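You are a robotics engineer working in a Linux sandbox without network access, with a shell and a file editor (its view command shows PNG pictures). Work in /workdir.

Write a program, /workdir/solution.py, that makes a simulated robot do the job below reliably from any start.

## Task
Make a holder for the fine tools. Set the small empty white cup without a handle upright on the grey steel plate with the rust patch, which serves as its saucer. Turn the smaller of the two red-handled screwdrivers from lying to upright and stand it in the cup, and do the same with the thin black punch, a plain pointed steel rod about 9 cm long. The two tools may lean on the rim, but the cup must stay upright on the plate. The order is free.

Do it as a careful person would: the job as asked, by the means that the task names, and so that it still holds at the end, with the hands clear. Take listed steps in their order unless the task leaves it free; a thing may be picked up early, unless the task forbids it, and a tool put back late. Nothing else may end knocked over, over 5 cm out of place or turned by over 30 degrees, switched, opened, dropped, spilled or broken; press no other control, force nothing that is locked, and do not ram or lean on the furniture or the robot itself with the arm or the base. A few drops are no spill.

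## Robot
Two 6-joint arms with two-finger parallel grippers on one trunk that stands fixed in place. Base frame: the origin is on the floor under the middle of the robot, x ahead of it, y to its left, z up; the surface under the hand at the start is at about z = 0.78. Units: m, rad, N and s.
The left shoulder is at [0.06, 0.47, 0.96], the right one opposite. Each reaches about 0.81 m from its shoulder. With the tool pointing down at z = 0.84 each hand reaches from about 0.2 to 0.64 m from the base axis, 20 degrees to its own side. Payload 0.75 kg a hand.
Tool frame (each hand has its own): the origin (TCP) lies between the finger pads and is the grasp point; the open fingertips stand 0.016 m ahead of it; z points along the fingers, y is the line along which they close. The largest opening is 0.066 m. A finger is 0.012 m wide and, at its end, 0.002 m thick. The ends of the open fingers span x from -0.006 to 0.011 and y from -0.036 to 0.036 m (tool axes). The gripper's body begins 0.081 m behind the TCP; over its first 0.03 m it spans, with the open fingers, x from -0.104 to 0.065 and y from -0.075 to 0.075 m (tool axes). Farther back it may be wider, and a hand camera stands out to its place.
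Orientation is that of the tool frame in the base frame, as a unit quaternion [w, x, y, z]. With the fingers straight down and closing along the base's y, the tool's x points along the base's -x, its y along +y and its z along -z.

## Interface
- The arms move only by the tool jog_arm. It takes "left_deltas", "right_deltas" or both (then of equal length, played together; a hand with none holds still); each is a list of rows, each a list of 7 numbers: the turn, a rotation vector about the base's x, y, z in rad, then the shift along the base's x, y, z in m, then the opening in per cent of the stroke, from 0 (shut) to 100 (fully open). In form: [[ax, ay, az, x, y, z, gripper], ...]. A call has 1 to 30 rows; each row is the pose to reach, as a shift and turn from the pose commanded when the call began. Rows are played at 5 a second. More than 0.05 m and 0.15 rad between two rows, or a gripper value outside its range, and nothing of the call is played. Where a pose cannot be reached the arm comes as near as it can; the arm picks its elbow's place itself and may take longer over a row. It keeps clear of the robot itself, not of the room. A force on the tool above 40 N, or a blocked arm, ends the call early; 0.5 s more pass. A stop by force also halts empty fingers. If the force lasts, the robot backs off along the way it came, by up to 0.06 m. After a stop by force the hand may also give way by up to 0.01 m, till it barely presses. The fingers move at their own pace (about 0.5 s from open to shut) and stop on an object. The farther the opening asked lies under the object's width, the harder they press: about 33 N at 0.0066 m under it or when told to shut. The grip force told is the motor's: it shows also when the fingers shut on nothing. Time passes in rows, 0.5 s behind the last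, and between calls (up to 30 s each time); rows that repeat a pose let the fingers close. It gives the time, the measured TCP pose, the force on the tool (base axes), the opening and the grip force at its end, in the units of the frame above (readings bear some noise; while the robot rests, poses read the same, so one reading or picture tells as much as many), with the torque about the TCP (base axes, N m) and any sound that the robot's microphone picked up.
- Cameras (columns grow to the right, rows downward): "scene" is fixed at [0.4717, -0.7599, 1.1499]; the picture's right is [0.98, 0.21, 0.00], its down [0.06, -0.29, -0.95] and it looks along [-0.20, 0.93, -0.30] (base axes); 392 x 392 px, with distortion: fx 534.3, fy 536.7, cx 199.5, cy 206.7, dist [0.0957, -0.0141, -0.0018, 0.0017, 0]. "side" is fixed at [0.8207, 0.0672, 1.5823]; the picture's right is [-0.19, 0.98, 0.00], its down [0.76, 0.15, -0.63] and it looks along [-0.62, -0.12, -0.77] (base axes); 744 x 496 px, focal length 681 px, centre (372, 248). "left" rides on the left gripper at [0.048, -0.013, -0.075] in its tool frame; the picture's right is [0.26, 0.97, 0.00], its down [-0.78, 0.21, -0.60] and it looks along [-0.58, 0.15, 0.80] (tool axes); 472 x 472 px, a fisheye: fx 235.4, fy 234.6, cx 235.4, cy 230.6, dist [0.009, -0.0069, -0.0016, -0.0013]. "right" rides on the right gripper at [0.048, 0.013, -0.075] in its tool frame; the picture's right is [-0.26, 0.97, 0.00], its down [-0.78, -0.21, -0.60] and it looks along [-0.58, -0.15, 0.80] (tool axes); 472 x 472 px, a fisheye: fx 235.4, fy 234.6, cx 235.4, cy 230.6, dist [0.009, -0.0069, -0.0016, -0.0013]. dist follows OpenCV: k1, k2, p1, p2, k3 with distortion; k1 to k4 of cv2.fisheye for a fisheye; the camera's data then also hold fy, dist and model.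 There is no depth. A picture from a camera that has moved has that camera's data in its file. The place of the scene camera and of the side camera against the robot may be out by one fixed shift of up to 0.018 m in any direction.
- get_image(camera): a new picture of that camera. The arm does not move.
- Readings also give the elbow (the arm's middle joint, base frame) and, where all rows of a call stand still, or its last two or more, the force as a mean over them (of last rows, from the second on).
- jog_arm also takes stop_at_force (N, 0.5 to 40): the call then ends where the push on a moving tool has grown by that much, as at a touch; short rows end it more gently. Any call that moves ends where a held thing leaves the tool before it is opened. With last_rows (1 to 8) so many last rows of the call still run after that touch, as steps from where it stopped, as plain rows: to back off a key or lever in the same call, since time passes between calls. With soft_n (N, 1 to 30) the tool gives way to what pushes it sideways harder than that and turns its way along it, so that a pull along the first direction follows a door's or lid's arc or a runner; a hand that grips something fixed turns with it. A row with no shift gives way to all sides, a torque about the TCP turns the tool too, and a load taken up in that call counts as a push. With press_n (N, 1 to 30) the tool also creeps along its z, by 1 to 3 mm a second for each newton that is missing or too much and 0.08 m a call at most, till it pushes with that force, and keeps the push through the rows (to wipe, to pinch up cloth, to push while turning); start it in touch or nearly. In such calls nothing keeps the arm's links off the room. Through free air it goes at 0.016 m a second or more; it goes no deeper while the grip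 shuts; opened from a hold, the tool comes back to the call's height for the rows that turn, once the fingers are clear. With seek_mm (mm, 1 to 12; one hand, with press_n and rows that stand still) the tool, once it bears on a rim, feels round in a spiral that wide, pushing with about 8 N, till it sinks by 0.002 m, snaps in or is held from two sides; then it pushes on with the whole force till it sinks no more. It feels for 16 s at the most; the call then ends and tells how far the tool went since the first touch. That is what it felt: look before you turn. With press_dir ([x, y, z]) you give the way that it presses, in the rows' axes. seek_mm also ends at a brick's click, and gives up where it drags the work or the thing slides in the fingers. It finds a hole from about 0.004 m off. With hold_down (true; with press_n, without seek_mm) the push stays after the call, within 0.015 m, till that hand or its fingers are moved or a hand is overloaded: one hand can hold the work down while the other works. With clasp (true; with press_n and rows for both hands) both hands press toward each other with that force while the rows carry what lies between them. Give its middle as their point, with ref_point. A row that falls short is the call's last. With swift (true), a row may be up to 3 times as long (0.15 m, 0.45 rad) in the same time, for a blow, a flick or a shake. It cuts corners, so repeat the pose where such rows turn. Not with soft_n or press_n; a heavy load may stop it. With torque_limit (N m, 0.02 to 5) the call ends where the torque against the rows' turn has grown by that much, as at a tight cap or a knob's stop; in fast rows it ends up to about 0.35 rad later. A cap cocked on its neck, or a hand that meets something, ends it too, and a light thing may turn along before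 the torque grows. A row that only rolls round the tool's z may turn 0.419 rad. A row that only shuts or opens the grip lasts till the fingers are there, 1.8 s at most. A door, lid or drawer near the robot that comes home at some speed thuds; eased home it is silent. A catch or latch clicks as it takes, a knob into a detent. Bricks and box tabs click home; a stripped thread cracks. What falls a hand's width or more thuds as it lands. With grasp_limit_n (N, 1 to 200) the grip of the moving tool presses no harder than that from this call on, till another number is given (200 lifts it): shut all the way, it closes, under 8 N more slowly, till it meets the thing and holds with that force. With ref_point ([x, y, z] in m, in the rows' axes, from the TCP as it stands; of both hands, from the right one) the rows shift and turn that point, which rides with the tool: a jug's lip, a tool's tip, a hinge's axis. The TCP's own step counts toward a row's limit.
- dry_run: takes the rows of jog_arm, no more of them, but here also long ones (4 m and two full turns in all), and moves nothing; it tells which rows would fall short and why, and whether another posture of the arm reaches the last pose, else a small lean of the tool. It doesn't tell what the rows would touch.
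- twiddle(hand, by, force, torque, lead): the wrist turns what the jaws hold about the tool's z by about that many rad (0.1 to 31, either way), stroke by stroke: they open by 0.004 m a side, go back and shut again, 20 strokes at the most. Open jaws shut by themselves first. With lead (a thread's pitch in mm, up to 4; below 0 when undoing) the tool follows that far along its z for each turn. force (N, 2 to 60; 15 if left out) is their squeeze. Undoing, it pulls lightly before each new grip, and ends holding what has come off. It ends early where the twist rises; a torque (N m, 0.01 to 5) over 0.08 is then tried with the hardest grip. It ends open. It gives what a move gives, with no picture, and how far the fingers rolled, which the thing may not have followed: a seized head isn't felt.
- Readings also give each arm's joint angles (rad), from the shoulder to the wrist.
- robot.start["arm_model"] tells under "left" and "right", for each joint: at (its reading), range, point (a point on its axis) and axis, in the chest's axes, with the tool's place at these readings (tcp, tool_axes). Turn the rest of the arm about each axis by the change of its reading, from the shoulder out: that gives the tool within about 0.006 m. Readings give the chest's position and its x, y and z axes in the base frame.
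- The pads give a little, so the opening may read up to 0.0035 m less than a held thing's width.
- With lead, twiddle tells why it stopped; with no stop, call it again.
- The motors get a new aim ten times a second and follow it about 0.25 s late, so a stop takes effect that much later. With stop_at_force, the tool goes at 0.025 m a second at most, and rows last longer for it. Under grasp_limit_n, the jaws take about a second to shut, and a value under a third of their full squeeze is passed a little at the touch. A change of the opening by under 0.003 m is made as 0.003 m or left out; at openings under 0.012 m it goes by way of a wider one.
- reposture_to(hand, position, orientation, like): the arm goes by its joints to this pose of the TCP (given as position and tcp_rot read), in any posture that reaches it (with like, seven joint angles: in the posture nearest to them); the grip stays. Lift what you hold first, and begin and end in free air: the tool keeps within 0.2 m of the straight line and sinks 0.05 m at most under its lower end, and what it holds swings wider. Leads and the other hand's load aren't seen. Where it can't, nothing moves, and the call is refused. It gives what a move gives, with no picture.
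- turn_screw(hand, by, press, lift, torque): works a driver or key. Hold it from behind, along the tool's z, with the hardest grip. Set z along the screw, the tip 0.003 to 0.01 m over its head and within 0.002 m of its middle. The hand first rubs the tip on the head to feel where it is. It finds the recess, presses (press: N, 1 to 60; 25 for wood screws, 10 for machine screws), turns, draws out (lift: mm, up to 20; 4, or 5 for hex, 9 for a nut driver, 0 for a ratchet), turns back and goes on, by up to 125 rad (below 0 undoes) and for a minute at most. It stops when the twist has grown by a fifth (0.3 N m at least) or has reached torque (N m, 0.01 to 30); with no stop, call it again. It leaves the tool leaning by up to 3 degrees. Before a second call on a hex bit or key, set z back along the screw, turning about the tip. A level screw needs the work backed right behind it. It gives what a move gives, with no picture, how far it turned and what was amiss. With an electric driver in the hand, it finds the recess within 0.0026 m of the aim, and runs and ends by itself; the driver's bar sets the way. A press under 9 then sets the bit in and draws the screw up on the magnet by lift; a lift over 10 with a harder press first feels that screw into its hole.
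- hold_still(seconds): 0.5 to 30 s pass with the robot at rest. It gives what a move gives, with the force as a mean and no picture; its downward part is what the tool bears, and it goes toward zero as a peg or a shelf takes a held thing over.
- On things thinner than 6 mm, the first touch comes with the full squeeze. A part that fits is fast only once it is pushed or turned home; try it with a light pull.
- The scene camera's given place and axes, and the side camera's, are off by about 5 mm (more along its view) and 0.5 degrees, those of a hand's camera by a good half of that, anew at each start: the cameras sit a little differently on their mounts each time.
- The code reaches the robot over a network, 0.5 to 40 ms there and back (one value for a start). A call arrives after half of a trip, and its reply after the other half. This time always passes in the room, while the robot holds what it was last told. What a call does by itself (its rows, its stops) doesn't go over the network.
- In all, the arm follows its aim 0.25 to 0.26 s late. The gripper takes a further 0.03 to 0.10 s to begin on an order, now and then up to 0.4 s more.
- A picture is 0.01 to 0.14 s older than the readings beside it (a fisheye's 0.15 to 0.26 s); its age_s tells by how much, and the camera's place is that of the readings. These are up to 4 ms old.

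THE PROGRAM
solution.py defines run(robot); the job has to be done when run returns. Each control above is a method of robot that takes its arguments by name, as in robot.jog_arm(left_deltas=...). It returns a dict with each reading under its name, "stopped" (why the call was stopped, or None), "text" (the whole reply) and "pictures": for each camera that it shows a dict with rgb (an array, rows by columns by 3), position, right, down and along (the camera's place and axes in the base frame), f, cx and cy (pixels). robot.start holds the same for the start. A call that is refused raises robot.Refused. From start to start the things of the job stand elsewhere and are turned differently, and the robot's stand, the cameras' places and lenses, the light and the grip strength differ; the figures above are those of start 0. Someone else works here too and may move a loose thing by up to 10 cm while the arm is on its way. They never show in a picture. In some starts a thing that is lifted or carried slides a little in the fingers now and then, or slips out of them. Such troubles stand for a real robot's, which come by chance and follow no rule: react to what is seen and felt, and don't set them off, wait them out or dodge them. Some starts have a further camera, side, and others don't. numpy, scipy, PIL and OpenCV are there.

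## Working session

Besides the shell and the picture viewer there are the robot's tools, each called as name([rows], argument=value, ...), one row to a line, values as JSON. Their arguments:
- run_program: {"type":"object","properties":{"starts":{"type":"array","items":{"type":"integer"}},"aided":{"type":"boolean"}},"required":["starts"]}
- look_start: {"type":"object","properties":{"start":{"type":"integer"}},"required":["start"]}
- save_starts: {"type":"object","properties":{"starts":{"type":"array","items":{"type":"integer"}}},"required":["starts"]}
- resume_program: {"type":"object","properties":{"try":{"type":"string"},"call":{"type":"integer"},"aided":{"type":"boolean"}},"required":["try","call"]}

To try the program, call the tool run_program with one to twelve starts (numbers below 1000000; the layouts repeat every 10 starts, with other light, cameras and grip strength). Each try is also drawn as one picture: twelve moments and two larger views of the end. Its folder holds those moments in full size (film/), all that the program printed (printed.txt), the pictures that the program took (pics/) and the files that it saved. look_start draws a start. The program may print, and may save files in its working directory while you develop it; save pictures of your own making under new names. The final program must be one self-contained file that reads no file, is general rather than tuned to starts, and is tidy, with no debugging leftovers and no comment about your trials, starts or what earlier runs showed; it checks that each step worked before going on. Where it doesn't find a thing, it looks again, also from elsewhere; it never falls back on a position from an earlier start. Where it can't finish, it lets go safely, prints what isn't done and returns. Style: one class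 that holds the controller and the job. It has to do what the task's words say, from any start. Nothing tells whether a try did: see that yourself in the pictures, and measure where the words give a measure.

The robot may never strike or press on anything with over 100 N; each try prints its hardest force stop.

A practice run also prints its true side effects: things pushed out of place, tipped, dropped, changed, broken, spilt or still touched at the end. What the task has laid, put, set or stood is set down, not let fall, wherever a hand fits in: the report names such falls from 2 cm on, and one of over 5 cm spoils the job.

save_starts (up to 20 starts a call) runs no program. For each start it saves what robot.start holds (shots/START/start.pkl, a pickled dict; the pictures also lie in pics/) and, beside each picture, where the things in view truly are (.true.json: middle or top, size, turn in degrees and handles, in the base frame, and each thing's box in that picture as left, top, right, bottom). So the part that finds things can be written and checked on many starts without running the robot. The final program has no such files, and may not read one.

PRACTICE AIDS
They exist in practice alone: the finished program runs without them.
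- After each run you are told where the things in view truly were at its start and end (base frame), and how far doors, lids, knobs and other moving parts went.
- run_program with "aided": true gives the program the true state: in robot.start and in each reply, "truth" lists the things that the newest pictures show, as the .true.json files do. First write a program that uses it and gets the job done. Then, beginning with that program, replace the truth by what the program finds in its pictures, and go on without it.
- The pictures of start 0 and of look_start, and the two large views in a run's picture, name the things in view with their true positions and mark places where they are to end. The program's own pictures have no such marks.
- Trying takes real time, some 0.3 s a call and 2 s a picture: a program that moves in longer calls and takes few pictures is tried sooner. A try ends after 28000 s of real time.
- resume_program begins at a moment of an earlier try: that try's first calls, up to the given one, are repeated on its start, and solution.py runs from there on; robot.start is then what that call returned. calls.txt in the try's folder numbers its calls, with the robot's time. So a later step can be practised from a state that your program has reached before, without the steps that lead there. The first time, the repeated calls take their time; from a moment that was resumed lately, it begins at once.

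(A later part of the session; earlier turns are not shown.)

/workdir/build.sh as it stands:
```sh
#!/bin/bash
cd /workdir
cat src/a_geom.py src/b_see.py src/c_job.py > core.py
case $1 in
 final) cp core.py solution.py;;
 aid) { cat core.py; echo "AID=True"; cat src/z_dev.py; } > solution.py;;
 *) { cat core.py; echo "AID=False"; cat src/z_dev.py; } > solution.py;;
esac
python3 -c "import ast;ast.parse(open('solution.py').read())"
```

run_program(starts=[510,511,512,513,514,515,516,517,518,519])

```text
start 510: the program ran to its end; ended at 324 s after 149 calls; force stops 0; side effects: none; picture: runs/024_start510/film.png
truly, at the start (base frame, m): soap cup middle [0.462, -0.246, 0.815], turned 119.0 degrees; steel plate middle [0.465, -0.08, 0.784], turned -90.0 degrees; small screwdriver middle [0.389, 0.256, 0.786], turned -128.0 degrees; centre punch middle [0.355, -0.034, 0.783], turned 145.0 degrees; large screwdriver middle [0.394, 0.192, 0.792], turned -112.0 degrees; tailstock handwheel middle [0.376, 0.312, 0.883], turned to -0.0 degrees (shut 0.0, open 360.0); t-handle key middle [0.445, 0.134, 0.784], turned -35.0 degrees; wooden mallet middle [0.49, 0.096, 0.811], turned -90.0 degrees; black lever middle [0.455, 0.202, 0.787], turned -162.0 degrees; motor shaft middle [0.515, 0.214, 0.8], turned to -0.0 degrees (shut 0.0, open 360.0); feed handwheel middle [0.312, 0.33, 0.815], turned to 0.0 degrees (shut 0.0, open 360.0); spare motor middle [0.542, 0.251, 0.828], turned -118.0 degrees; sheet offcut middle [0.546, 0.055, 0.781], turned -90.0 degrees; live centre middle [0.376, 0.406, 0.885], turned to 0.0 degrees (shut 0.0, open 360.0); spacer tube middle [0.576, 0.052, 0.787], turned -117.0 degrees; swarf tangle middle [0.33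, 0.398, 0.829], turned -90.0 degrees
truly, at the end (base frame, m): soap cup middle [0.468, -0.079, 0.823], turned 129.0 degrees; steel plate middle [0.465, -0.08, 0.784], turned -90.0 degrees; small screwdriver middle [0.469, -0.081, 0.831], turned 11.0 degrees; centre punch middle [0.471, -0.069, 0.834], turned 87.0 degrees; live centre middle [0.376, 0.406, 0.885], turned to 0.0 degrees (shut 0.0, open 360.0); half-turned bar middle [0.376, 0.476, 0.885], turned 86.0 degrees; tailstock handwheel middle [0.376, 0.312, 0.883], turned to -0.0 degrees (shut 0.0, open 360.0); cross slide middle [0.322, 0.443, 0.849], slid to -0.0 (shut -0.022, open 0.009); first chuck jaw middle [0.384, 0.53, 0.898], slid to 0.0 (shut 0.0, open 0.004); second chuck jaw middle [0.361, 0.53, 0.885], slid to 0.0 (shut 0.0, open 0.004); swarf tangle middle [0.33, 0.398, 0.829], turned -90.0 degrees; lathe chuck middle [0.376, 0.545, 0.885], turned to 0.0 degrees (shut 0.0, open 360.0); cross slide handwheel middle [0.234, 0.453, 0.827], turned to -0.0 degrees (shut 0.0, open 360.0); lathe carriage middle [0.316, 0.453, 0.825], slid to 0.0 (shut -0.066, open 0.018); chuck ring middle [0.376, 0.555, 0.885], turned to 2.0 degrees (shut 0.0, open 170.0); feed handwheel middle [0.312, 0.33, 0.815], turned to 0.0 degrees (shut 0.0, open 360.0)
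truly, parts that move: tailstock handwheel turns from 0 (shut) to 360 (open) degrees: -0 at the start, -0 to -0 on the way, -0 at the end; motor shaft turns from 0 (shut) to 360 (open) degrees: -0 at the start, -0 to -0 on the way, -0 at the end; feed handwheel turns from 0 (shut) to 360 (open) degrees: 0 at the start, 0 to 0 on the way, 0 at the end; live centre turns from 0 (shut) to 360 (open) degrees: 0 at the start, 0 to 0 on the way, 0 at the end; cross slide slides from -22 (shut) to 9 (open) mm: -0 at the start, -0 to -0 on the way, -0 at the end; first chuck jaw slides from 0 (shut) to 4 (open) mm: 0 at the start, 0 to 0 on the way, 0 at the end; lathe carriage slides from -66 (shut) to 18 (open) mm: 0 at the start, 0 to 0 on the way, 0 at the end; second chuck jaw slides from 0 (shut) to 4 (open) mm: 0 at the start, 0 to 0 on the way, 0 at the end
stand_tool: the left arm stopped in row 8 (left hand): the held thing left the t
Done: the cup is on the plate and both tools stand in it.

start 511: the program ran to its end; ended at 250 s after 109 calls; force stops 0; side effects: none; picture: runs/024_start511/film.png
truly, at the start (base frame, m): soap cup middle [0.42, -0.247, 0.815], turned 174.0 degrees; steel plate middle [0.435, -0.133, 0.784], turned 168.0 degrees; small screwdriver middle [0.389, 0.256, 0.786], turned -128.0 degrees; centre punch middle [0.283, -0.109, 0.783], turned 140.0 degrees; large screwdriver middle [0.394, 0.192, 0.792], turned -112.0 degrees; tailstock handwheel middle [0.376, 0.312, 0.883], turned to -0.0 degrees (shut 0.0, open 360.0); t-handle key middle [0.445, 0.134, 0.784], turned -35.0 degrees; wooden mallet middle [0.49, 0.096, 0.811], turned -90.0 degrees; black lever middle [0.455, 0.202, 0.787], turned -162.0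 degrees; socket screw middle [0.439, 0.214, 0.783], turned 71.0 degrees; feed handwheel middle [0.312, 0.33, 0.815], turned to 0.0 degrees (shut 0.0, open 360.0); sheet offcut middle [0.546, 0.055, 0.781], turned -90.0 degrees; drill lever middle [0.685, -0.395, 1.043], turned to -0.0 degrees (shut 0.0, open 72.0); motor shaft middle [0.515, 0.214, 0.8], turned to -0.0 degrees (shut 0.0, open 360.0); tailstock quill middle [0.376, 0.382, 0.885], slid to 0.0 (shut -0.008, open 0.014); drill switch middle [0.689, -0.35, 0.972], turned to 0.0 degrees (shut 0.0, open 24.0)
truly, at the end (base frame, m): soap cup middle [0.434, -0.131, 0.823], turned -177.0 degrees; steel plate middle [0.435, -0.133, 0.784], turned 168.0 degrees; small screwdriver middle [0.433, -0.133, 0.831], turned 140.0 degrees; centre punch middle [0.435, -0.12, 0.834], turned 83.0 degrees; live centre middle [0.376, 0.406, 0.885], turned to 0.0 degrees (shut 0.0, open 360.0); tailstock quill middle [0.376, 0.382, 0.885], slid to 0.0 (shut -0.008, open 0.014); half-turned bar middle [0.376, 0.476, 0.885], turned 86.0 degrees; tailstock handwheel middle [0.376, 0.312, 0.883], turned to -0.0 degrees (shut 0.0, open 360.0); cross slide middle [0.322, 0.443, 0.849], slid to -0.0 (shut -0.022, open 0.009); swarf ball middle [0.356, 0.4, 0.837], turned -90.0 degrees; cross slide handwheel middle [0.234, 0.453, 0.827], turned to -0.0 degrees (shut 0.0, open 360.0); feed handwheel middle [0.312, 0.33, 0.815], turned to 0.0 degrees (shut 0.0, open 360.0); paper strip middle [0.29, 0.464, 0.788], its own corners [[0.283, 0.578, 0.788], [0.283, 0.351, 0.788], [0.296, 0.351, 0.788], [0.296, 0.578, 0.788]], 100% lying open; socket screw middle [0.439, 0.214, 0.783], turned 71.0 degrees; large screwdriver middle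 [0.394, 0.192, 0.792], turned -112.0 degrees; switch cord middle [0.265, 0.495, 0.704]
truly, parts that move: tailstock handwheel turns from 0 (shut) to 360 (open) degrees: -0 at the start, -0 to -0 on the way, -0 at the end; feed handwheel turns from 0 (shut) to 360 (open) degrees: 0 at the start, 0 to 0 on the way, 0 at the end; drill lever turns from 0 (shut) to 72 (open) degrees: -0 at the start, -0 to -0 on the way, -0 at the end; motor shaft turns from 0 (shut) to 360 (open) degrees: -0 at the start, -0 to -0 on the way, -0 at the end; tailstock quill slides from -8 (shut) to 14 (open) mm: 0 at the start, 0 to 0 on the way, 0 at the end; drill switch turns from 0 (shut) to 24 (open) degrees: 0 at the start, 0 to 0 on the way, 0 at the end; live centre turns from 0 (shut) to 360 (open) degrees: 0 at the start, 0 to 0 on the way, 0 at the end; cross slide slides from -22 (shut) to 9 (open) mm: -0 at the start, -0 to -0 on the way, -0 at the end
Done: the cup is on the plate and both tools stand in it.

start 512: the program ran to its end; ended at 266 s after 115 calls; force stops 0; side effects: none; picture: runs/024_start512/film.png
truly, at the start (base frame, m): soap cup middle [0.385, -0.104, 0.815], turned 24.0 degrees; steel plate middle [0.512, -0.092, 0.784], turned -81.0 degrees; small screwdriver middle [0.439, 0.256, 0.786], turned -128.0 degrees; centre punch middle [0.332, 0.008, 0.783], turned -108.0 degrees; tailstock handwheel middle [0.426, 0.312, 0.883], turned to -0.0 degrees (shut 0.0, open 360.0); large screwdriver middle [0.444, 0.192, 0.792], turned -112.0 degrees; feed handwheel middle [0.362, 0.33, 0.815], turned to 0.0 degrees (shut 0.0, open 360.0); tailstock quill middle [0.426, 0.382, 0.885], slid to 0.0 (shut -0.008, open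 0.014); live centre middle [0.426, 0.406, 0.885], turned to 0.0 degrees (shut 0.0, open 360.0); black lever middle [0.505, 0.202, 0.787], turned -162.0 degrees; t-handle key middle [0.495, 0.134, 0.784], turned -35.0 degrees; swarf tangle middle [0.38, 0.398, 0.829], turned -90.0 degrees; wooden mallet middle [0.54, 0.096, 0.811], turned -90.0 degrees; cross slide middle [0.372, 0.443, 0.849], slid to -0.0 (shut -0.022, open 0.009); motor shaft middle [0.565, 0.214, 0.8], turned to -0.0 degrees (shut 0.0, open 360.0); cross slide handwheel middle [0.284, 0.453, 0.827], turned to -0.0 degrees (shut 0.0, open 360.0)
truly, at the end (base frame, m): soap cup middle [0.517, -0.089, 0.823], turned 14.0 degrees; steel plate middle [0.512, -0.092, 0.784], turned -81.0 degrees; small screwdriver middle [0.514, -0.091, 0.831], turned 136.0 degrees; centre punch middle [0.522, -0.079, 0.834], turned 66.0 degrees; live centre middle [0.426, 0.406, 0.885], turned to 0.0 degrees (shut 0.0, open 360.0); tailstock quill middle [0.426, 0.382, 0.885], slid to 0.0 (shut -0.008, open 0.014); cross slide middle [0.372, 0.443, 0.849], slid to -0.0 (shut -0.022, open 0.009); half-turned bar middle [0.426, 0.476, 0.885], turned 86.0 degrees; cross slide handwheel middle [0.284, 0.453, 0.827], turned to -0.0 degrees (shut 0.0, open 360.0); tailstock handwheel middle [0.426, 0.312, 0.883], turned to -0.0 degrees (shut 0.0, open 360.0); first chuck jaw middle [0.434, 0.53, 0.898], slid to 0.0 (shut 0.0, open 0.004); swarf tangle middle [0.38, 0.398, 0.829], turned -90.0 degrees; lathe carriage middle [0.366, 0.453, 0.825], slid to 0.0 (shut -0.066, open 0.018); lathe chuck middle [0.426, 0.545, 0.885], turned to 0.0 degrees (shut 0.0, open 360.0); feed handwheel middle [0.362, 0.33, 0.815], turned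 to 0.0 degrees (shut 0.0, open 360.0); paper strip middle [0.34, 0.464, 0.788], its own corners [[0.333, 0.578, 0.788], [0.333, 0.351, 0.788], [0.346, 0.351, 0.788], [0.346, 0.578, 0.788]], 100% lying open
truly, parts that move: tailstock handwheel turns from 0 (shut) to 360 (open) degrees: -0 at the start, -0 to -0 on the way, -0 at the end; feed handwheel turns from 0 (shut) to 360 (open) degrees: 0 at the start, 0 to 0 on the way, 0 at the end; tailstock quill slides from -8 (shut) to 14 (open) mm: 0 at the start, 0 to 0 on the way, 0 at the end; live centre turns from 0 (shut) to 360 (open) degrees: 0 at the start, 0 to 0 on the way, 0 at the end; cross slide slides from -22 (shut) to 9 (open) mm: -0 at the start, -0 to -0 on the way, -0 at the end; motor shaft turns from 0 (shut) to 360 (open) degrees: -0 at the start, -0 to -0 on the way, -0 at the end; cross slide handwheel turns from 0 (shut) to 360 (open) degrees: -0 at the start, -0 to -0 on the way, -0 at the end; lathe carriage slides from -66 (shut) to 18 (open) mm: 0 at the start, 0 to 0 on the way, 0 at the end
Done: the cup is on the plate and both tools stand in it.

start 513: the program ran to its end; ended at 336 s after 147 calls; force stops 0; side effects: none; picture: runs/024_start513/film.png
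truly, at the start (base frame, m): soap cup middle [0.35, -0.239, 0.815], turned 129.0 degrees; steel plate middle [0.458, -0.101, 0.784], turned 94.0 degrees; small screwdriver middle [0.389, 0.256, 0.786], turned -128.0 degrees; centre punch middle [0.271, 0.111, 0.783], turned 84.0 degrees; large screwdriver middle [0.394, 0.192, 0.792], turned -112.0 degrees; tailstock handwheel middle [0.376, 0.312, 0.883], turned to -0.0 degrees (shut 0.0, open 360.0); emery stick middle [0.541, -0.355, 0.785], turned 85.0 degrees; brass bar middle [0.595, -0.154, 0.791], turned 86.0 degrees; t-handle key middle [0.445, 0.134, 0.784], turned -35.0 degrees; bar tray middle [0.595, -0.153, 0.785], turned -90.0 degrees; aluminium bar middle [0.595, -0.111, 0.791], turned 87.0 degrees; black lever middle [0.455, 0.202, 0.787], turned -162.0 degrees; socket screw middle [0.439, 0.214, 0.783], turned 71.0 degrees; wooden mallet middle [0.49, 0.096, 0.811], turned -90.0 degrees; drill switch middle [0.689, -0.35, 0.972], turned to 0.0 degrees (shut 0.0, open 24.0); feed handwheel middle [0.312, 0.33, 0.815], turned to 0.0 degrees (shut 0.0, open 360.0)
truly, at the end (base frame, m): soap cup middle [0.461, -0.101, 0.823], turned 125.0 degrees; steel plate middle [0.458, -0.101, 0.784], turned 94.0 degrees; small screwdriver middle [0.455, -0.108, 0.834], turned -87.0 degrees; centre punch middle [0.465, -0.111, 0.833], turned -89.0 degrees; live centre middle [0.376, 0.406, 0.885], turned to 0.0 degrees (shut 0.0, open 360.0); tailstock quill middle [0.376, 0.382, 0.885], slid to 0.0 (shut -0.008, open 0.014); half-turned bar middle [0.376, 0.476, 0.885], turned 86.0 degrees; tailstock handwheel middle [0.376, 0.312, 0.883], turned to -0.0 degrees (shut 0.0, open 360.0); cross slide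 middle [0.322, 0.443, 0.849], slid to -0.0 (shut -0.022, open 0.009); first chuck jaw middle [0.384, 0.53, 0.898], slid to 0.0 (shut 0.0, open 0.004); second chuck jaw middle [0.361, 0.53, 0.885], slid to 0.0 (shut 0.0, open 0.004); swarf ball middle [0.356, 0.4, 0.837], turned -90.0 degrees; swarf tangle middle [0.33, 0.398, 0.829], turned -90.0 degrees; cross slide handwheel middle [0.234, 0.453, 0.827], turned to -0.0 degrees (shut 0.0, open 360.0); lathe chuck middle [0.376, 0.545, 0.885], turned to 0.0 degrees (shut 0.0, open 360.0); chuck ring middle [0.376, 0.555, 0.885], turned to 2.0 degrees (shut 0.0, open 170.0)
truly, parts that move: tailstock handwheel turns from 0 (shut) to 360 (open) degrees: -0 at the start, -0 to -0 on the way, -0 at the end; drill switch turns from 0 (shut) to 24 (open) degrees: 0 at the start, 0 to 0 on the way, 0 at the end; feed handwheel turns from 0 (shut) to 360 (open) degrees: 0 at the start, 0 to 0 on the way, 0 at the end; tailstock quill slides from -8 (shut) to 14 (open) mm: 0 at the start, 0 to 0 on the way, 0 at the end; motor shaft turns from 0 (shut) to 360 (open) degrees: -0 at the start, -0 to -0 on the way, -0 at the end; live centre turns from 0 (shut) to 360 (open) degrees: 0 at the start, 0 to 0 on the way, 0 at the end; cross slide slides from -22 (shut) to 9 (open) mm: -0 at the start, -0 to -0 on the way, -0 at the end; first chuck jaw slides from 0 (shut) to 4 (open) mm: 0 at the start, 0 to 0 on the way, 0 at the end
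stand_tool: the left arm stopped in row 25 (left hand): the held thing left the 
Done: the cup is on the plate and both tools stand in it.

start 514: the program ran to its end; ended at 276 s after 124 calls; force stops 0; side effects: none; picture: runs/024_start514/film.png
truly, at the start (base frame, m): soap cup middle [0.468, -0.328, 0.815], turned -177.0 degrees; steel plate middle [0.505, -0.169, 0.784], turned -101.0 degrees; small screwdriver middle [0.439, 0.206, 0.786], turned -128.0 degrees; centre punch middle [0.346, -0.046, 0.783], turned -18.0 degrees; large screwdriver middle [0.444, 0.142, 0.792], turned -112.0 degrees; tailstock handwheel middle [0.426, 0.262, 0.883], turned to -0.0 degrees (shut 0.0, open 360.0); t-handle key middle [0.495, 0.084, 0.784], turned -35.0 degrees; black lever middle [0.505, 0.152, 0.787], turned -162.0 degrees; wooden mallet middle [0.54, 0.046, 0.811], turned -90.0 degrees; feed handwheel middle [0.362, 0.28, 0.815], turned to 0.0 degrees (shut 0.0, open 360.0); emery stick middle [0.591, -0.405, 0.785], turned 85.0 degrees; motor shaft middle [0.565, 0.164, 0.8], turned to -0.0 degrees (shut 0.0, open 360.0); sheet offcut middle [0.596, 0.005, 0.781], turned -90.0 degrees; brass bar middle [0.645, -0.204, 0.791], turned 86.0 degrees; spare motor middle [0.592, 0.201, 0.828], turned -118.0 degrees; bar tray middle [0.645, -0.203, 0.785], turned -90.0 degrees
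truly, at the end (base frame, m): soap cup middle [0.505, -0.157, 0.823], turned -161.0 degrees; steel plate middle [0.505, -0.169, 0.784], turned -101.0 degrees; small screwdriver middle [0.502, -0.159, 0.831], turned 128.0 degrees; centre punch middle [0.511, -0.148, 0.834], turned 65.0 degrees; half-turned bar middle [0.426, 0.426, 0.885], turned 86.0 degrees; second chuck jaw middle [0.411, 0.48, 0.885], slid to 0.0 (shut 0.0, open 0.004); live centre middle [0.426, 0.356, 0.885], turned to 0.0 degrees (shut 0.0, open 360.0); cross slide middle [0.372, 0.393, 0.849], slid to -0.0 (shut -0.022, open 0.009); cross slide handwheel middle [0.284, 0.403, 0.827], turned to -0.0 degrees (shut 0.0, open 360.0); first chuck jaw middle [0.434, 0.48, 0.898], slid to 0.0 (shut 0.0, open 0.004); lathe chuck middle [0.426, 0.495, 0.885], turned to 0.0 degrees (shut 0.0, open 360.0); lathe carriage middle [0.366, 0.403, 0.825], slid to 0.0 (shut -0.066, open 0.018); third chuck jaw middle [0.434, 0.48, 0.872], slid to 0.0 (shut 0.0, open 0.004); tailstock handwheel middle [0.426, 0.262, 0.883], turned to -0.0 degrees (shut 0.0, open 360.0); feed handwheel middle [0.362, 0.28, 0.815], turned to 0.0 degrees (shut 0.0, open 360.0); switch cord middle [0.315, 0.445, 0.704]
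truly, parts that move: tailstock handwheel turns from 0 (shut) to 360 (open) degrees: -0 at the start, -0 to -0 on the way, -0 at the end; feed handwheel turns from 0 (shut) to 360 (open) degrees: 0 at the start, 0 to 0 on the way, 0 at the end; motor shaft turns from 0 (shut) to 360 (open) degrees: -0 at the start, -0 to -0 on the way, -0 at the end; live centre turns from 0 (shut) to 360 (open) degrees: 0 at the start, 0 to 0 on the way, 0 at the end; cross slide slides from -22 (shut) to 9 (open) mm: -0 at the start, -0 to -0 on the way, -0 at the end; first chuck jaw slides from 0 (shut) to 4 (open) mm: 0 at the start, 0 to 0 on the way, 0 at the end; second chuck jaw slides from 0 (shut) to 4 (open) mm: 0 at the start, 0 to 0 on the way, 0 at the end; lathe carriage slides from -66 (shut) to 18 (open) mm: 0 at the start, 0 to 0 on the way, 0 at the end
Done: the cup is on the plate and both tools stand in it.

start 515: the program ran to its end; ended at 251 s after 112 calls; force stops 0; side effects: none; picture: runs/024_start515/film.png
truly, at the start (base frame, m): soap cup middle [0.445, -0.146, 0.815], turned 27.0 degrees; steel plate middle [0.465, -0.03, 0.784], turned -90.0 degrees; small screwdriver middle [0.389, 0.306, 0.786], turned -128.0 degrees; centre punch middle [0.316, 0.115, 0.783], turned 108.0 degrees; tailstock handwheel middle [0.376, 0.362, 0.883], turned to -0.0 degrees (shut 0.0, open 360.0); large screwdriver middle [0.394, 0.243, 0.792], turned -112.0 degrees; black lever middle [0.455, 0.252, 0.787], turned -162.0 degrees; socket screw middle [0.439, 0.264, 0.783], turned 71.0 degrees; tailstock quill middle [0.376, 0.432, 0.885], slid to 0.0 (shut -0.008, open 0.014); wooden mallet middle [0.49, 0.146, 0.811], turned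 -90.0 degrees; t-handle key middle [0.445, 0.185, 0.784], turned -35.0 degrees; motor shaft middle [0.515, 0.264, 0.8], turned to -0.0 degrees (shut 0.0, open 360.0); feed handwheel middle [0.312, 0.38, 0.815], turned to 0.0 degrees (shut 0.0, open 360.0); spare motor middle [0.542, 0.301, 0.828], turned -118.0 degrees; live centre middle [0.376, 0.456, 0.885], turned to 0.0 degrees (shut 0.0, open 360.0); swarf ball middle [0.356, 0.45, 0.837], turned -90.0 degrees
truly, at the end (base frame, m): soap cup middle [0.47, -0.029, 0.823], turned 34.0 degrees; steel plate middle [0.465, -0.03, 0.784], turned -90.0 degrees; small screwdriver middle [0.467, -0.037, 0.831], turned -18.0 degrees; centre punch middle [0.479, -0.03, 0.833], turned -20.0 degrees; tailstock quill middle [0.376, 0.432, 0.885], slid to 0.0 (shut -0.008, open 0.014); tailstock handwheel middle [0.376, 0.362, 0.883], turned to -0.0 degrees (shut 0.0, open 360.0); live centre middle [0.376, 0.456, 0.885], turned to 0.0 degrees (shut 0.0, open 360.0); half-turned bar middle [0.376, 0.527, 0.885], turned 86.0 degrees; cross slide middle [0.322, 0.493, 0.849], slid to -0.0 (shut -0.022, open 0.009); swarf ball middle [0.356, 0.45, 0.837], turned -90.0 degrees; feed handwheel middle [0.312, 0.38, 0.815], turned to 0.0 degrees (shut 0.0, open 360.0); first chuck jaw middle [0.384, 0.58, 0.898], slid to 0.0 (shut 0.0, open 0.004); second chuck jaw middle [0.36, 0.58, 0.885], slid to 0.0 (shut 0.0, open 0.004); cross slide handwheel middle [0.234, 0.503, 0.827], turned to -0.0 degrees (shut 0.0, open 360.0); lathe carriage middle [0.316, 0.503, 0.825], slid to 0.0 (shut -0.066, open 0.018); lathe chuck middle [0.376, 0.595, 0.885], turned to 0.0 degrees (shut 0.0, open 360.0)
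truly, parts that move: tailstock handwheel turns from 0 (shut) to 360 (open) degrees: -0 at the start, -0 to -0 on the way, -0 at the end; tailstock quill slides from -8 (shut) to 14 (open) mm: 0 at the start, 0 to 0 on the way, 0 at the end; motor shaft turns from 0 (shut) to 360 (open) degrees: -0 at the start, -0 to -0 on the way, -0 at the end; feed handwheel turns from 0 (shut) to 360 (open) degrees: 0 at the start, 0 to 0 on the way, 0 at the end; live centre turns from 0 (shut) to 360 (open) degrees: 0 at the start, 0 to 0 on the way, 0 at the end; cross slide slides from -22 (shut) to 9 (open) mm: -0 at the start, -0 to -0 on the way, -0 at the end; first chuck jaw slides from 0 (shut) to 4 (open) mm: 0 at the start, 0 to 0 on the way, 0 at the end; second chuck jaw slides from 0 (shut) to 4 (open) mm: 0 at the start, 0 to 0 on the way, 0 at the end
Done: the cup is on the plate and both tools stand in it.

start 516: the program ran to its end; ended at 258 s after 112 calls; force stops 0; side effects: none; picture: runs/024_start516/film.png
truly, at the start (base frame, m): soap cup middle [0.338, -0.336, 0.815], turned 101.0 degrees; steel plate middle [0.355, -0.186, 0.784], turned -130.0 degrees; small screwdriver middle [0.389, 0.206, 0.786], turned -128.0 degrees; centre punch middle [0.293, 0.114, 0.783], turned 115.0 degrees; large screwdriver middle [0.394, 0.142, 0.792], turned -112.0 degrees; tailstock handwheel middle [0.376, 0.262, 0.883], turned to -0.0 degrees (shut 0.0, open 360.0); t-handle key middle [0.445, 0.084, 0.784], turned -35.0 degrees; black lever middle [0.455, 0.152, 0.787], turned -162.0 degrees; wooden mallet middle [0.49, 0.046, 0.811], turned -90.0 degrees; feed handwheel middle [0.312, 0.28, 0.815], turned to 0.0 degrees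 (shut 0.0, open 360.0); motor shaft middle [0.515, 0.164, 0.8], turned to -0.0 degrees (shut 0.0, open 360.0); sheet offcut middle [0.546, 0.005, 0.781], turned -90.0 degrees; tailstock quill middle [0.376, 0.332, 0.885], slid to 0.0 (shut -0.008, open 0.014); spacer tube middle [0.576, 0.002, 0.787], turned -117.0 degrees; spare motor middle [0.542, 0.201, 0.828], turned -118.0 degrees; live centre middle [0.376, 0.356, 0.885], turned to 0.0 degrees (shut 0.0, open 360.0)
truly, at the end (base frame, m): soap cup middle [0.355, -0.187, 0.823], turned 119.0 degrees; steel plate middle [0.355, -0.186, 0.784], turned -130.0 degrees; small screwdriver middle [0.365, -0.183, 0.834], turned -20.0 degrees; centre punch middle [0.356, -0.197, 0.833], turned -101.0 degrees; half-turned bar middle [0.376, 0.426, 0.885], turned 86.0 degrees; first chuck jaw middle [0.384, 0.48, 0.898], slid to 0.0 (shut 0.0, open 0.004); live centre middle [0.376, 0.356, 0.885], turned to 0.0 degrees (shut 0.0, open 360.0); second chuck jaw middle [0.361, 0.48, 0.885], slid to 0.0 (shut 0.0, open 0.004); tailstock quill middle [0.376, 0.332, 0.885], slid to 0.0 (shut -0.008, open 0.014); lathe chuck middle [0.376, 0.495, 0.885], turned to 0.0 degrees (shut 0.0, open 360.0); cross slide middle [0.322, 0.393, 0.849], slid to -0.0 (shut -0.022, open 0.009); cross slide handwheel middle [0.234, 0.403, 0.827], turned to -0.0 degrees (shut 0.0, open 360.0); tailstock handwheel middle [0.376, 0.262, 0.883], turned to -0.0 degrees (shut 0.0, open 360.0); lathe carriage middle [0.316, 0.403, 0.825], slid to 0.0 (shut -0.066, open 0.018); feed handwheel middle [0.312, 0.28, 0.815], turned to 0.0 degrees (shut 0.0, open 360.0); paper strip middle [0.29, 0.414, 0.788], its own corners [[0.283, 0.528, 0.788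], [0.283, 0.301, 0.788], [0.296, 0.301, 0.788], [0.296, 0.528, 0.788]], 100% lying open
truly, parts that move: tailstock handwheel turns from 0 (shut) to 360 (open) degrees: -0 at the start, -0 to -0 on the way, -0 at the end; feed handwheel turns from 0 (shut) to 360 (open) degrees: 0 at the start, 0 to 0 on the way, 0 at the end; motor shaft turns from 0 (shut) to 360 (open) degrees: -0 at the start, -0 to -0 on the way, -0 at the end; tailstock quill slides from -8 (shut) to 14 (open) mm: 0 at the start, 0 to 0 on the way, 0 at the end; live centre turns from 0 (shut) to 360 (open) degrees: 0 at the start, 0 to 0 on the way, 0 at the end; cross slide slides from -22 (shut) to 9 (open) mm: -0 at the start, -0 to -0 on the way, -0 at the end; first chuck jaw slides from 0 (shut) to 4 (open) mm: 0 at the start, 0 to 0 on the way, 0 at the end; second chuck jaw slides from 0 (shut) to 4 (open) mm: 0 at the start, 0 to 0 on the way, 0 at the end
Done: the cup is on the plate and both tools stand in it.

start 517: the program ran to its end; ended at 244 s after 109 calls; force stops 0; side effects: none; picture: runs/024_start517/film.png
truly, at the start (base frame, m): soap cup middle [0.314, -0.157, 0.815], turned 50.0 degrees; steel plate middle [0.448, -0.084, 0.784], turned 96.0 degrees; small screwdriver middle [0.389, 0.256, 0.786], turned -128.0 degrees; centre punch middle [0.311, 0.068, 0.783], turned -179.0 degrees; large screwdriver middle [0.394, 0.193, 0.792], turned -112.0 degrees; tailstock handwheel middle [0.376, 0.312, 0.883], turned to -0.0 degrees (shut 0.0, open 360.0); t-handle key middle [0.445, 0.135, 0.784], turned -35.0 degrees; black lever middle [0.455, 0.202, 0.787], turned -162.0 degrees; wooden mallet middle [0.49, 0.096, 0.811],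 turned -90.0 degrees; feed handwheel middle [0.312, 0.33, 0.815], turned to 0.0 degrees (shut 0.0, open 360.0); tailstock quill middle [0.376, 0.382, 0.885], slid to 0.0 (shut -0.008, open 0.014); motor shaft middle [0.515, 0.214, 0.8], turned to -0.0 degrees (shut 0.0, open 360.0); spare motor middle [0.542, 0.251, 0.828], turned -118.0 degrees; sheet offcut middle [0.546, 0.055, 0.781], turned -90.0 degrees; live centre middle [0.376, 0.406, 0.885], turned to 0.0 degrees (shut 0.0, open 360.0); spacer tube middle [0.576, 0.052, 0.787], turned -117.0 degrees
truly, at the end (base frame, m): soap cup middle [0.45, -0.084, 0.823], turned 48.0 degrees; steel plate middle [0.448, -0.084, 0.784], turned 96.0 degrees; small screwdriver middle [0.443, -0.085, 0.831], turned -84.0 degrees; centre punch middle [0.452, -0.094, 0.833], turned -79.0 degrees; live centre middle [0.376, 0.406, 0.885], turned to 0.0 degrees (shut 0.0, open 360.0); tailstock quill middle [0.376, 0.382, 0.885], slid to 0.0 (shut -0.008, open 0.014); half-turned bar middle [0.376, 0.477, 0.885], turned 86.0 degrees; tailstock handwheel middle [0.376, 0.312, 0.883], turned to -0.0 degrees (shut 0.0, open 360.0); cross slide middle [0.322, 0.443, 0.849], slid to -0.0 (shut -0.022, open 0.009); first chuck jaw middle [0.384, 0.53, 0.898], slid to 0.0 (shut 0.0, open 0.004); second chuck jaw middle [0.36, 0.53, 0.885], slid to 0.0 (shut 0.0, open 0.004); swarf tangle middle [0.33, 0.398, 0.829], turned -90.0 degrees; cross slide handwheel middle [0.234, 0.453, 0.827], turned to -0.0 degrees (shut 0.0, open 360.0); lathe chuck middle [0.376, 0.545, 0.885], turned to 0.0 degrees (shut 0.0, open 360.0); lathe carriage middle [0.316, 0.453, 0.825], slid to 0.0 (shut -0.066, open 0.018); chuck ring middle [0.376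, 0.555, 0.885], turned to 2.0 degrees (shut 0.0, open 170.0)
truly, parts that move: tailstock handwheel turns from 0 (shut) to 360 (open) degrees: -0 at the start, -0 to -0 on the way, -0 at the end; feed handwheel turns from 0 (shut) to 360 (open) degrees: 0 at the start, 0 to 0 on the way, 0 at the end; tailstock quill slides from -8 (shut) to 14 (open) mm: 0 at the start, 0 to 0 on the way, 0 at the end; motor shaft turns from 0 (shut) to 360 (open) degrees: -0 at the start, -0 to -0 on the way, -0 at the end; live centre turns from 0 (shut) to 360 (open) degrees: 0 at the start, 0 to 0 on the way, 0 at the end; cross slide slides from -22 (shut) to 9 (open) mm: -0 at the start, -0 to -0 on the way, -0 at the end; first chuck jaw slides from 0 (shut) to 4 (open) mm: 0 at the start, 0 to 0 on the way, 0 at the end; lathe carriage slides from -66 (shut) to 18 (open) mm: 0 at the start, 0 to 0 on the way, 0 at the end
Done: the cup is on the plate and both tools stand in it.

start 518: the program ran to its end; ended at 296 s after 138 calls; force stops 0; side effects: none; picture: runs/024_start518/film.png
truly, at the start (base frame, m): soap cup middle [0.34, -0.296, 0.815], turned 161.0 degrees; steel plate middle [0.397, -0.176, 0.784], turned 82.0 degrees; small screwdriver middle [0.389, 0.206, 0.786], turned -128.0 degrees; centre punch middle [0.317, -0.003, 0.783], turned -17.0 degrees; large screwdriver middle [0.394, 0.142, 0.792], turned -112.0 degrees; t-handle key middle [0.445, 0.084, 0.784], turned -35.0 degrees; tailstock handwheel middle [0.376, 0.262, 0.883], turned to -0.0 degrees (shut 0.0, open 360.0); wooden mallet middle [0.49, 0.046, 0.811], turned -90.0 degrees; black lever middle [0.455, 0.152, 0.787], turned -162.0 degrees; sheet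 offcut middle [0.546, 0.005, 0.781], turned -90.0 degrees; feed handwheel middle [0.312, 0.28, 0.815], turned to 0.0 degrees (shut 0.0, open 360.0); motor shaft middle [0.515, 0.164, 0.8], turned to -0.0 degrees (shut 0.0, open 360.0); spacer tube middle [0.576, 0.002, 0.787], turned -117.0 degrees; tailstock quill middle [0.376, 0.332, 0.885], slid to 0.0 (shut -0.008, open 0.014); spare motor middle [0.542, 0.201, 0.828], turned -118.0 degrees; live centre middle [0.376, 0.356, 0.885], turned to 0.0 degrees (shut 0.0, open 360.0)
truly, at the end (base frame, m): soap cup middle [0.397, -0.174, 0.823], turned 171.0 degrees; steel plate middle [0.397, -0.176, 0.784], turned 82.0 degrees; small screwdriver middle [0.39, -0.177, 0.831], turned 119.0 degrees; centre punch middle [0.397, -0.163, 0.833], turned 83.0 degrees; half-turned bar middle [0.376, 0.426, 0.885], turned 86.0 degrees; live centre middle [0.376, 0.356, 0.885], turned to 0.0 degrees (shut 0.0, open 360.0); first chuck jaw middle [0.384, 0.48, 0.898], slid to 0.0 (shut 0.0, open 0.004); second chuck jaw middle [0.361, 0.48, 0.885], slid to 0.0 (shut 0.0, open 0.004); tailstock quill middle [0.376, 0.332, 0.885], slid to 0.0 (shut -0.008, open 0.014); cross slide middle [0.322, 0.393, 0.849], slid to -0.0 (shut -0.022, open 0.009); lathe chuck middle [0.376, 0.495, 0.885], turned to 0.0 degrees (shut 0.0, open 360.0); chuck ring middle [0.376, 0.505, 0.885], turned to 2.0 degrees (shut 0.0, open 170.0); third chuck jaw middle [0.384, 0.48, 0.872], slid to 0.0 (shut 0.0, open 0.004); cross slide handwheel middle [0.234, 0.403, 0.827], turned to -0.0 degrees (shut 0.0, open 360.0); lathe carriage middle [0.316, 0.403, 0.825], slid to 0.0 (shut -0.066, open 0.018); tailstock handwheel middle [0.376, 0.262,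 0.883], turned to -0.0 degrees (shut 0.0, open 360.0)
truly, parts that move: tailstock handwheel turns from 0 (shut) to 360 (open) degrees: -0 at the start, -0 to -0 on the way, -0 at the end; feed handwheel turns from 0 (shut) to 360 (open) degrees: 0 at the start, 0 to 0 on the way, 0 at the end; motor shaft turns from 0 (shut) to 360 (open) degrees: -0 at the start, -0 to -0 on the way, -0 at the end; tailstock quill slides from -8 (shut) to 14 (open) mm: 0 at the start, 0 to 0 on the way, 0 at the end; live centre turns from 0 (shut) to 360 (open) degrees: 0 at the start, 0 to 0 on the way, 0 at the end; cross slide slides from -22 (shut) to 9 (open) mm: -0 at the start, -0 to -0 on the way, -0 at the end; first chuck jaw slides from 0 (shut) to 4 (open) mm: 0 at the start, 0 to 0 on the way, 0 at the end; second chuck jaw slides from 0 (shut) to 4 (open) mm: 0 at the start, 0 to 0 on the way, 0 at the end
stand_tool: the right hand can't stand the punch as it holds it
Done: the cup is on the plate and both tools stand in it.

start 519: the program ran to its end; ended at 272 s after 119 calls; force stops 0; side effects: none; picture: runs/024_start519/film.png
truly, at the start (base frame, m): soap cup middle [0.446, -0.241, 0.815], turned -148.0 degrees; steel plate middle [0.457, -0.097, 0.784], turned 0.0 degrees; small screwdriver middle [0.389, 0.256, 0.786], turned -128.0 degrees; centre punch middle [0.3, -0.027, 0.783], turned -93.0 degrees; tailstock handwheel middle [0.376, 0.312, 0.883], turned to -0.0 degrees (shut 0.0, open 360.0); large screwdriver middle [0.394, 0.193, 0.792], turned -112.0 degrees; emery stick middle [0.541, -0.355, 0.785], turned 85.0 degrees; brass bar middle [0.595, -0.154, 0.791], turned 86.0 degrees; bar tray middle [0.595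, -0.153, 0.785], turned -90.0 degrees; aluminium bar middle [0.595, -0.111, 0.791], turned 87.0 degrees; drill switch middle [0.689, -0.35, 0.972], turned to 0.0 degrees (shut 0.0, open 24.0); t-handle key middle [0.445, 0.135, 0.784], turned -35.0 degrees; black lever middle [0.455, 0.202, 0.787], turned -162.0 degrees; feed handwheel middle [0.312, 0.33, 0.815], turned to 0.0 degrees (shut 0.0, open 360.0); drill lever middle [0.686, -0.395, 1.043], turned to -0.0 degrees (shut 0.0, open 72.0); wooden mallet middle [0.49, 0.096, 0.811], turned -90.0 degrees
truly, at the end (base frame, m): soap cup middle [0.456, -0.096, 0.823], turned -135.0 degrees; steel plate middle [0.457, -0.097, 0.784], turned 0.0 degrees; small screwdriver middle [0.465, -0.102, 0.835], turned -24.0 degrees; centre punch middle [0.459, -0.086, 0.833], turned 45.0 degrees; live centre middle [0.376, 0.406, 0.885], turned to 0.0 degrees (shut 0.0, open 360.0); tailstock quill middle [0.376, 0.382, 0.885], slid to 0.0 (shut -0.008, open 0.014); half-turned bar middle [0.376, 0.477, 0.885], turned 86.0 degrees; cross slide middle [0.322, 0.443, 0.849], slid to -0.0 (shut -0.022, open 0.009); tailstock handwheel middle [0.376, 0.312, 0.883], turned to -0.0 degrees (shut 0.0, open 360.0); first chuck jaw middle [0.384, 0.53, 0.898], slid to 0.0 (shut 0.0, open 0.004); second chuck jaw middle [0.36, 0.53, 0.885], slid to 0.0 (shut 0.0, open 0.004); swarf tangle middle [0.33, 0.398, 0.829], turned -90.0 degrees; lathe chuck middle [0.376, 0.545, 0.885], turned to 0.0 degrees (shut 0.0, open 360.0); cross slide handwheel middle [0.234, 0.453, 0.827], turned to -0.0 degrees (shut 0.0, open 360.0); chuck ring middle [0.376, 0.555, 0.885], turned to 2.0 degrees (shut 0.0, open 170.0); lathe carriage middle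 [0.316, 0.453, 0.825], slid to 0.0 (shut -0.066, open 0.018)
truly, parts that move: tailstock handwheel turns from 0 (shut) to 360 (open) degrees: -0 at the start, -0 to -0 on the way, -0 at the end; drill switch turns from 0 (shut) to 24 (open) degrees: 0 at the start, 0 to 0 on the way, 0 at the end; feed handwheel turns from 0 (shut) to 360 (open) degrees: 0 at the start, 0 to 0 on the way, 0 at the end; drill lever turns from 0 (shut) to 72 (open) degrees: -0 at the start, -0 to -0 on the way, -0 at the end; tailstock quill slides from -8 (shut) to 14 (open) mm: 0 at the start, 0 to 0 on the way, 0 at the end; live centre turns from 0 (shut) to 360 (open) degrees: 0 at the start, 0 to 0 on the way, 0 at the end; motor shaft turns from 0 (shut) to 360 (open) degrees: -0 at the start, -0 to -0 on the way, -0 at the end; cross slide slides from -22 (shut) to 9 (open) mm: -0 at the start, -0 to -0 on the way, -0 at the end
Done: the cup is on the plate and both tools stand in it.
```

```bash
cd /workdir; rm -rf src_024; cp -r src src_024; for s in 510 513 518; do echo == $s; grep -v "find_" runs/024_start$s/dbg.txt | grep ">>>\|approach\|touch_down\|inspect\|BUG\|Traceback\|update punch 0.0[1-9]\|update screwdriver 0.0[1-9]" | cut -c1-150; done; grep -l Traceback runs/024_*/dbg.txt; grep -h "^cpu" runs/024_*/dbg.txt | tr '\n' ' '
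```

```text
== 510
20 inspect ['cup', 'punch', 'screwdriver']
29 approach cup ('right', 12, -15) 0.4023
44 inspect ['punch', 'screwdriver']
52 approach punch ('right', 10, 0, True) 1.2387
56 touch_down right [ 0.322 -0.006  0.797] err [ 0.1 -0.2  0.5] [-0.1 -0.2  0.1] F [7.0, 14.9, -6.1] t 103.6
80 inspect ['screwdriver']
86 approach screwdriver ('left', 20, 0, True) 2.7007
90 touch_down left [0.36  0.231 0.797] err [ 0.7 -0.8 -1.2] [-0.1 -0.4 -0.3] F [1.0, -4.6, 5.7] t 180.0
>>> stand_tool: the left arm stopped in row 8 (left hand): the held thing left the tool; the commanded pose is now the measured one
110 inspect ['screwdriver']
112 update screwdriver 0.032 truth None
119 approach screwdriver ('left', 20, 0, True) 2.8767
123 touch_down left [0.355 0.223 0.797] err [-0.7  1.2 -1.5] [0.1 0.2 0.3] F [1.3, -4.2, -2.1] t 258.8
148 inspect []
>>> Done: the cup is on the plate and both tools stand in it.
== 513
20 inspect ['cup', 'punch', 'screwdriver']
29 approach cup ('right', 12, 0) 0.0938
43 inspect ['punch', 'screwdriver']
49 approach punch ('left', 10, 0, True) 2.1527
54 touch_down left [0.278 0.148 0.797] err [ 2.3 -2.   0.5] [-0.4 -0.5  0.3] F [2.0, -2.4, 5.9] t 104.8
>>> stand_tool: the left arm stopped in row 25 (left hand): the held thing left the tool; the commanded pose is now the measured one
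74 inspect ['punch', 'screwdriver']
76 update punch 0.0449 truth None
85 approach punch ('left', 10, 0, True) 2.157
89 touch_down left [0.314 0.094 0.797] err [0.7 1.1 0.6] [ 0.2 -0.  -0.1] F [-2.2, 2.0, -5.8] t 188.8
113 inspect ['screwdriver']
119 approach screwdriver ('left', 20, 0, True) 2.5336
123 touch_down left [0.369 0.224 0.797] err [ 0.9  0.2 -0.9] [ 0.1 -0.4  0.5] F [-0.4, -1.0, -4.6] t 274.1
146 inspect []
>>> Done: the cup is on the plate and both tools stand in it.
== 518
20 inspect ['cup', 'punch', 'screwdriver']
25 approach cup ('right', 0, 15) 0.6375
38 inspect ['punch', 'screwdriver']
46 update punch 0.0957 truth None
53 approach punch ('right', -20, 0, True) 28.0793
59 touch_down right [ 0.365 -0.096  0.797] err [-0.1  1.   2. ] [ 0.3 -0.3 -0.3] F [-2.3, -4.6, -5.0] t 109.6
>>> stand_tool: the right hand can't stand the punch as it holds it
68 inspect ['punch', 'screwdriver']
76 approach punch ('right', 10, 0, True) 1.209
80 touch_down right [ 0.342 -0.022  0.797] err [-0.4  1.   0.8] [ 0.1 -0.1  0.4] F [6.8, 12.4, -4.7] t 146.9
102 inspect ['screwdriver']
109 approach screwdriver ('left', 20, 0, True) 6.1003
113 touch_down left [0.369 0.171 0.797] err [ 0.1  0.3 -1.6] [ 0.2 -0.2  0.2] F [-2.1, 2.4, -4.9] t 228.8
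137 inspect []
>>> Done: the cup is on the plate and both tools stand in it.
cpu 71.2555 cpu 47.8416 cpu 46.4616 cpu 70.7299 cpu 56.6921 cpu 47.5138 cpu 50.9538 cpu 50.8093 cpu 62.4482 cpu 56.4828 
```

```bash
cd /workdir && ./build.sh final && python3 lint.py | grep -v "kw once" | head -3; awk 'length>100' solution.py | head -3; grep -n -i "trial\|debug\|todo:\|pickle\|truth\|dbg\|open(\|imwrite\|np.load\|np.save" solution.py | head; grep -n "^class \|^import\|^from\|print(" solution.py; cp solution.py final_025.py
```

```text
1786:        for name in todo:
1789:        if not todo:
7:from functools import cache, partial
8:from itertools import combinations, product
9:from types import SimpleNamespace
11:import cv2
12:import numpy as np
13:from scipy.ndimage import minimum_filter, uniform_filter
14:from scipy.optimize import least_squares
15:from scipy.spatial import KDTree
16:from scipy.spatial.transform import Rotation
234:def footprint(view, points):
318:    known = (known & (footprint(view, grid) < 0.003)).astype(np.float32)
353:    spread = np.hypot(*[footprint(view, points[:, k]) for k, view in enumerate(views)])
453:    wanted = (footprint(view, grid) < 0.003) & (sample(view, view.free, grid) > 0.5)
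820:class ToolHolderJob:
1153:        fits = [(thing.quality - 80 * footprint(view, thing.marks[0]), thing) for view in views
1759:            print(f"{step.__name__}: {trouble}")
1788:            print(f"Not done: the {name} was not seen to stand {place}.")
1790:            print("Done: the cup is on the plate and both tools stand in it.")
```

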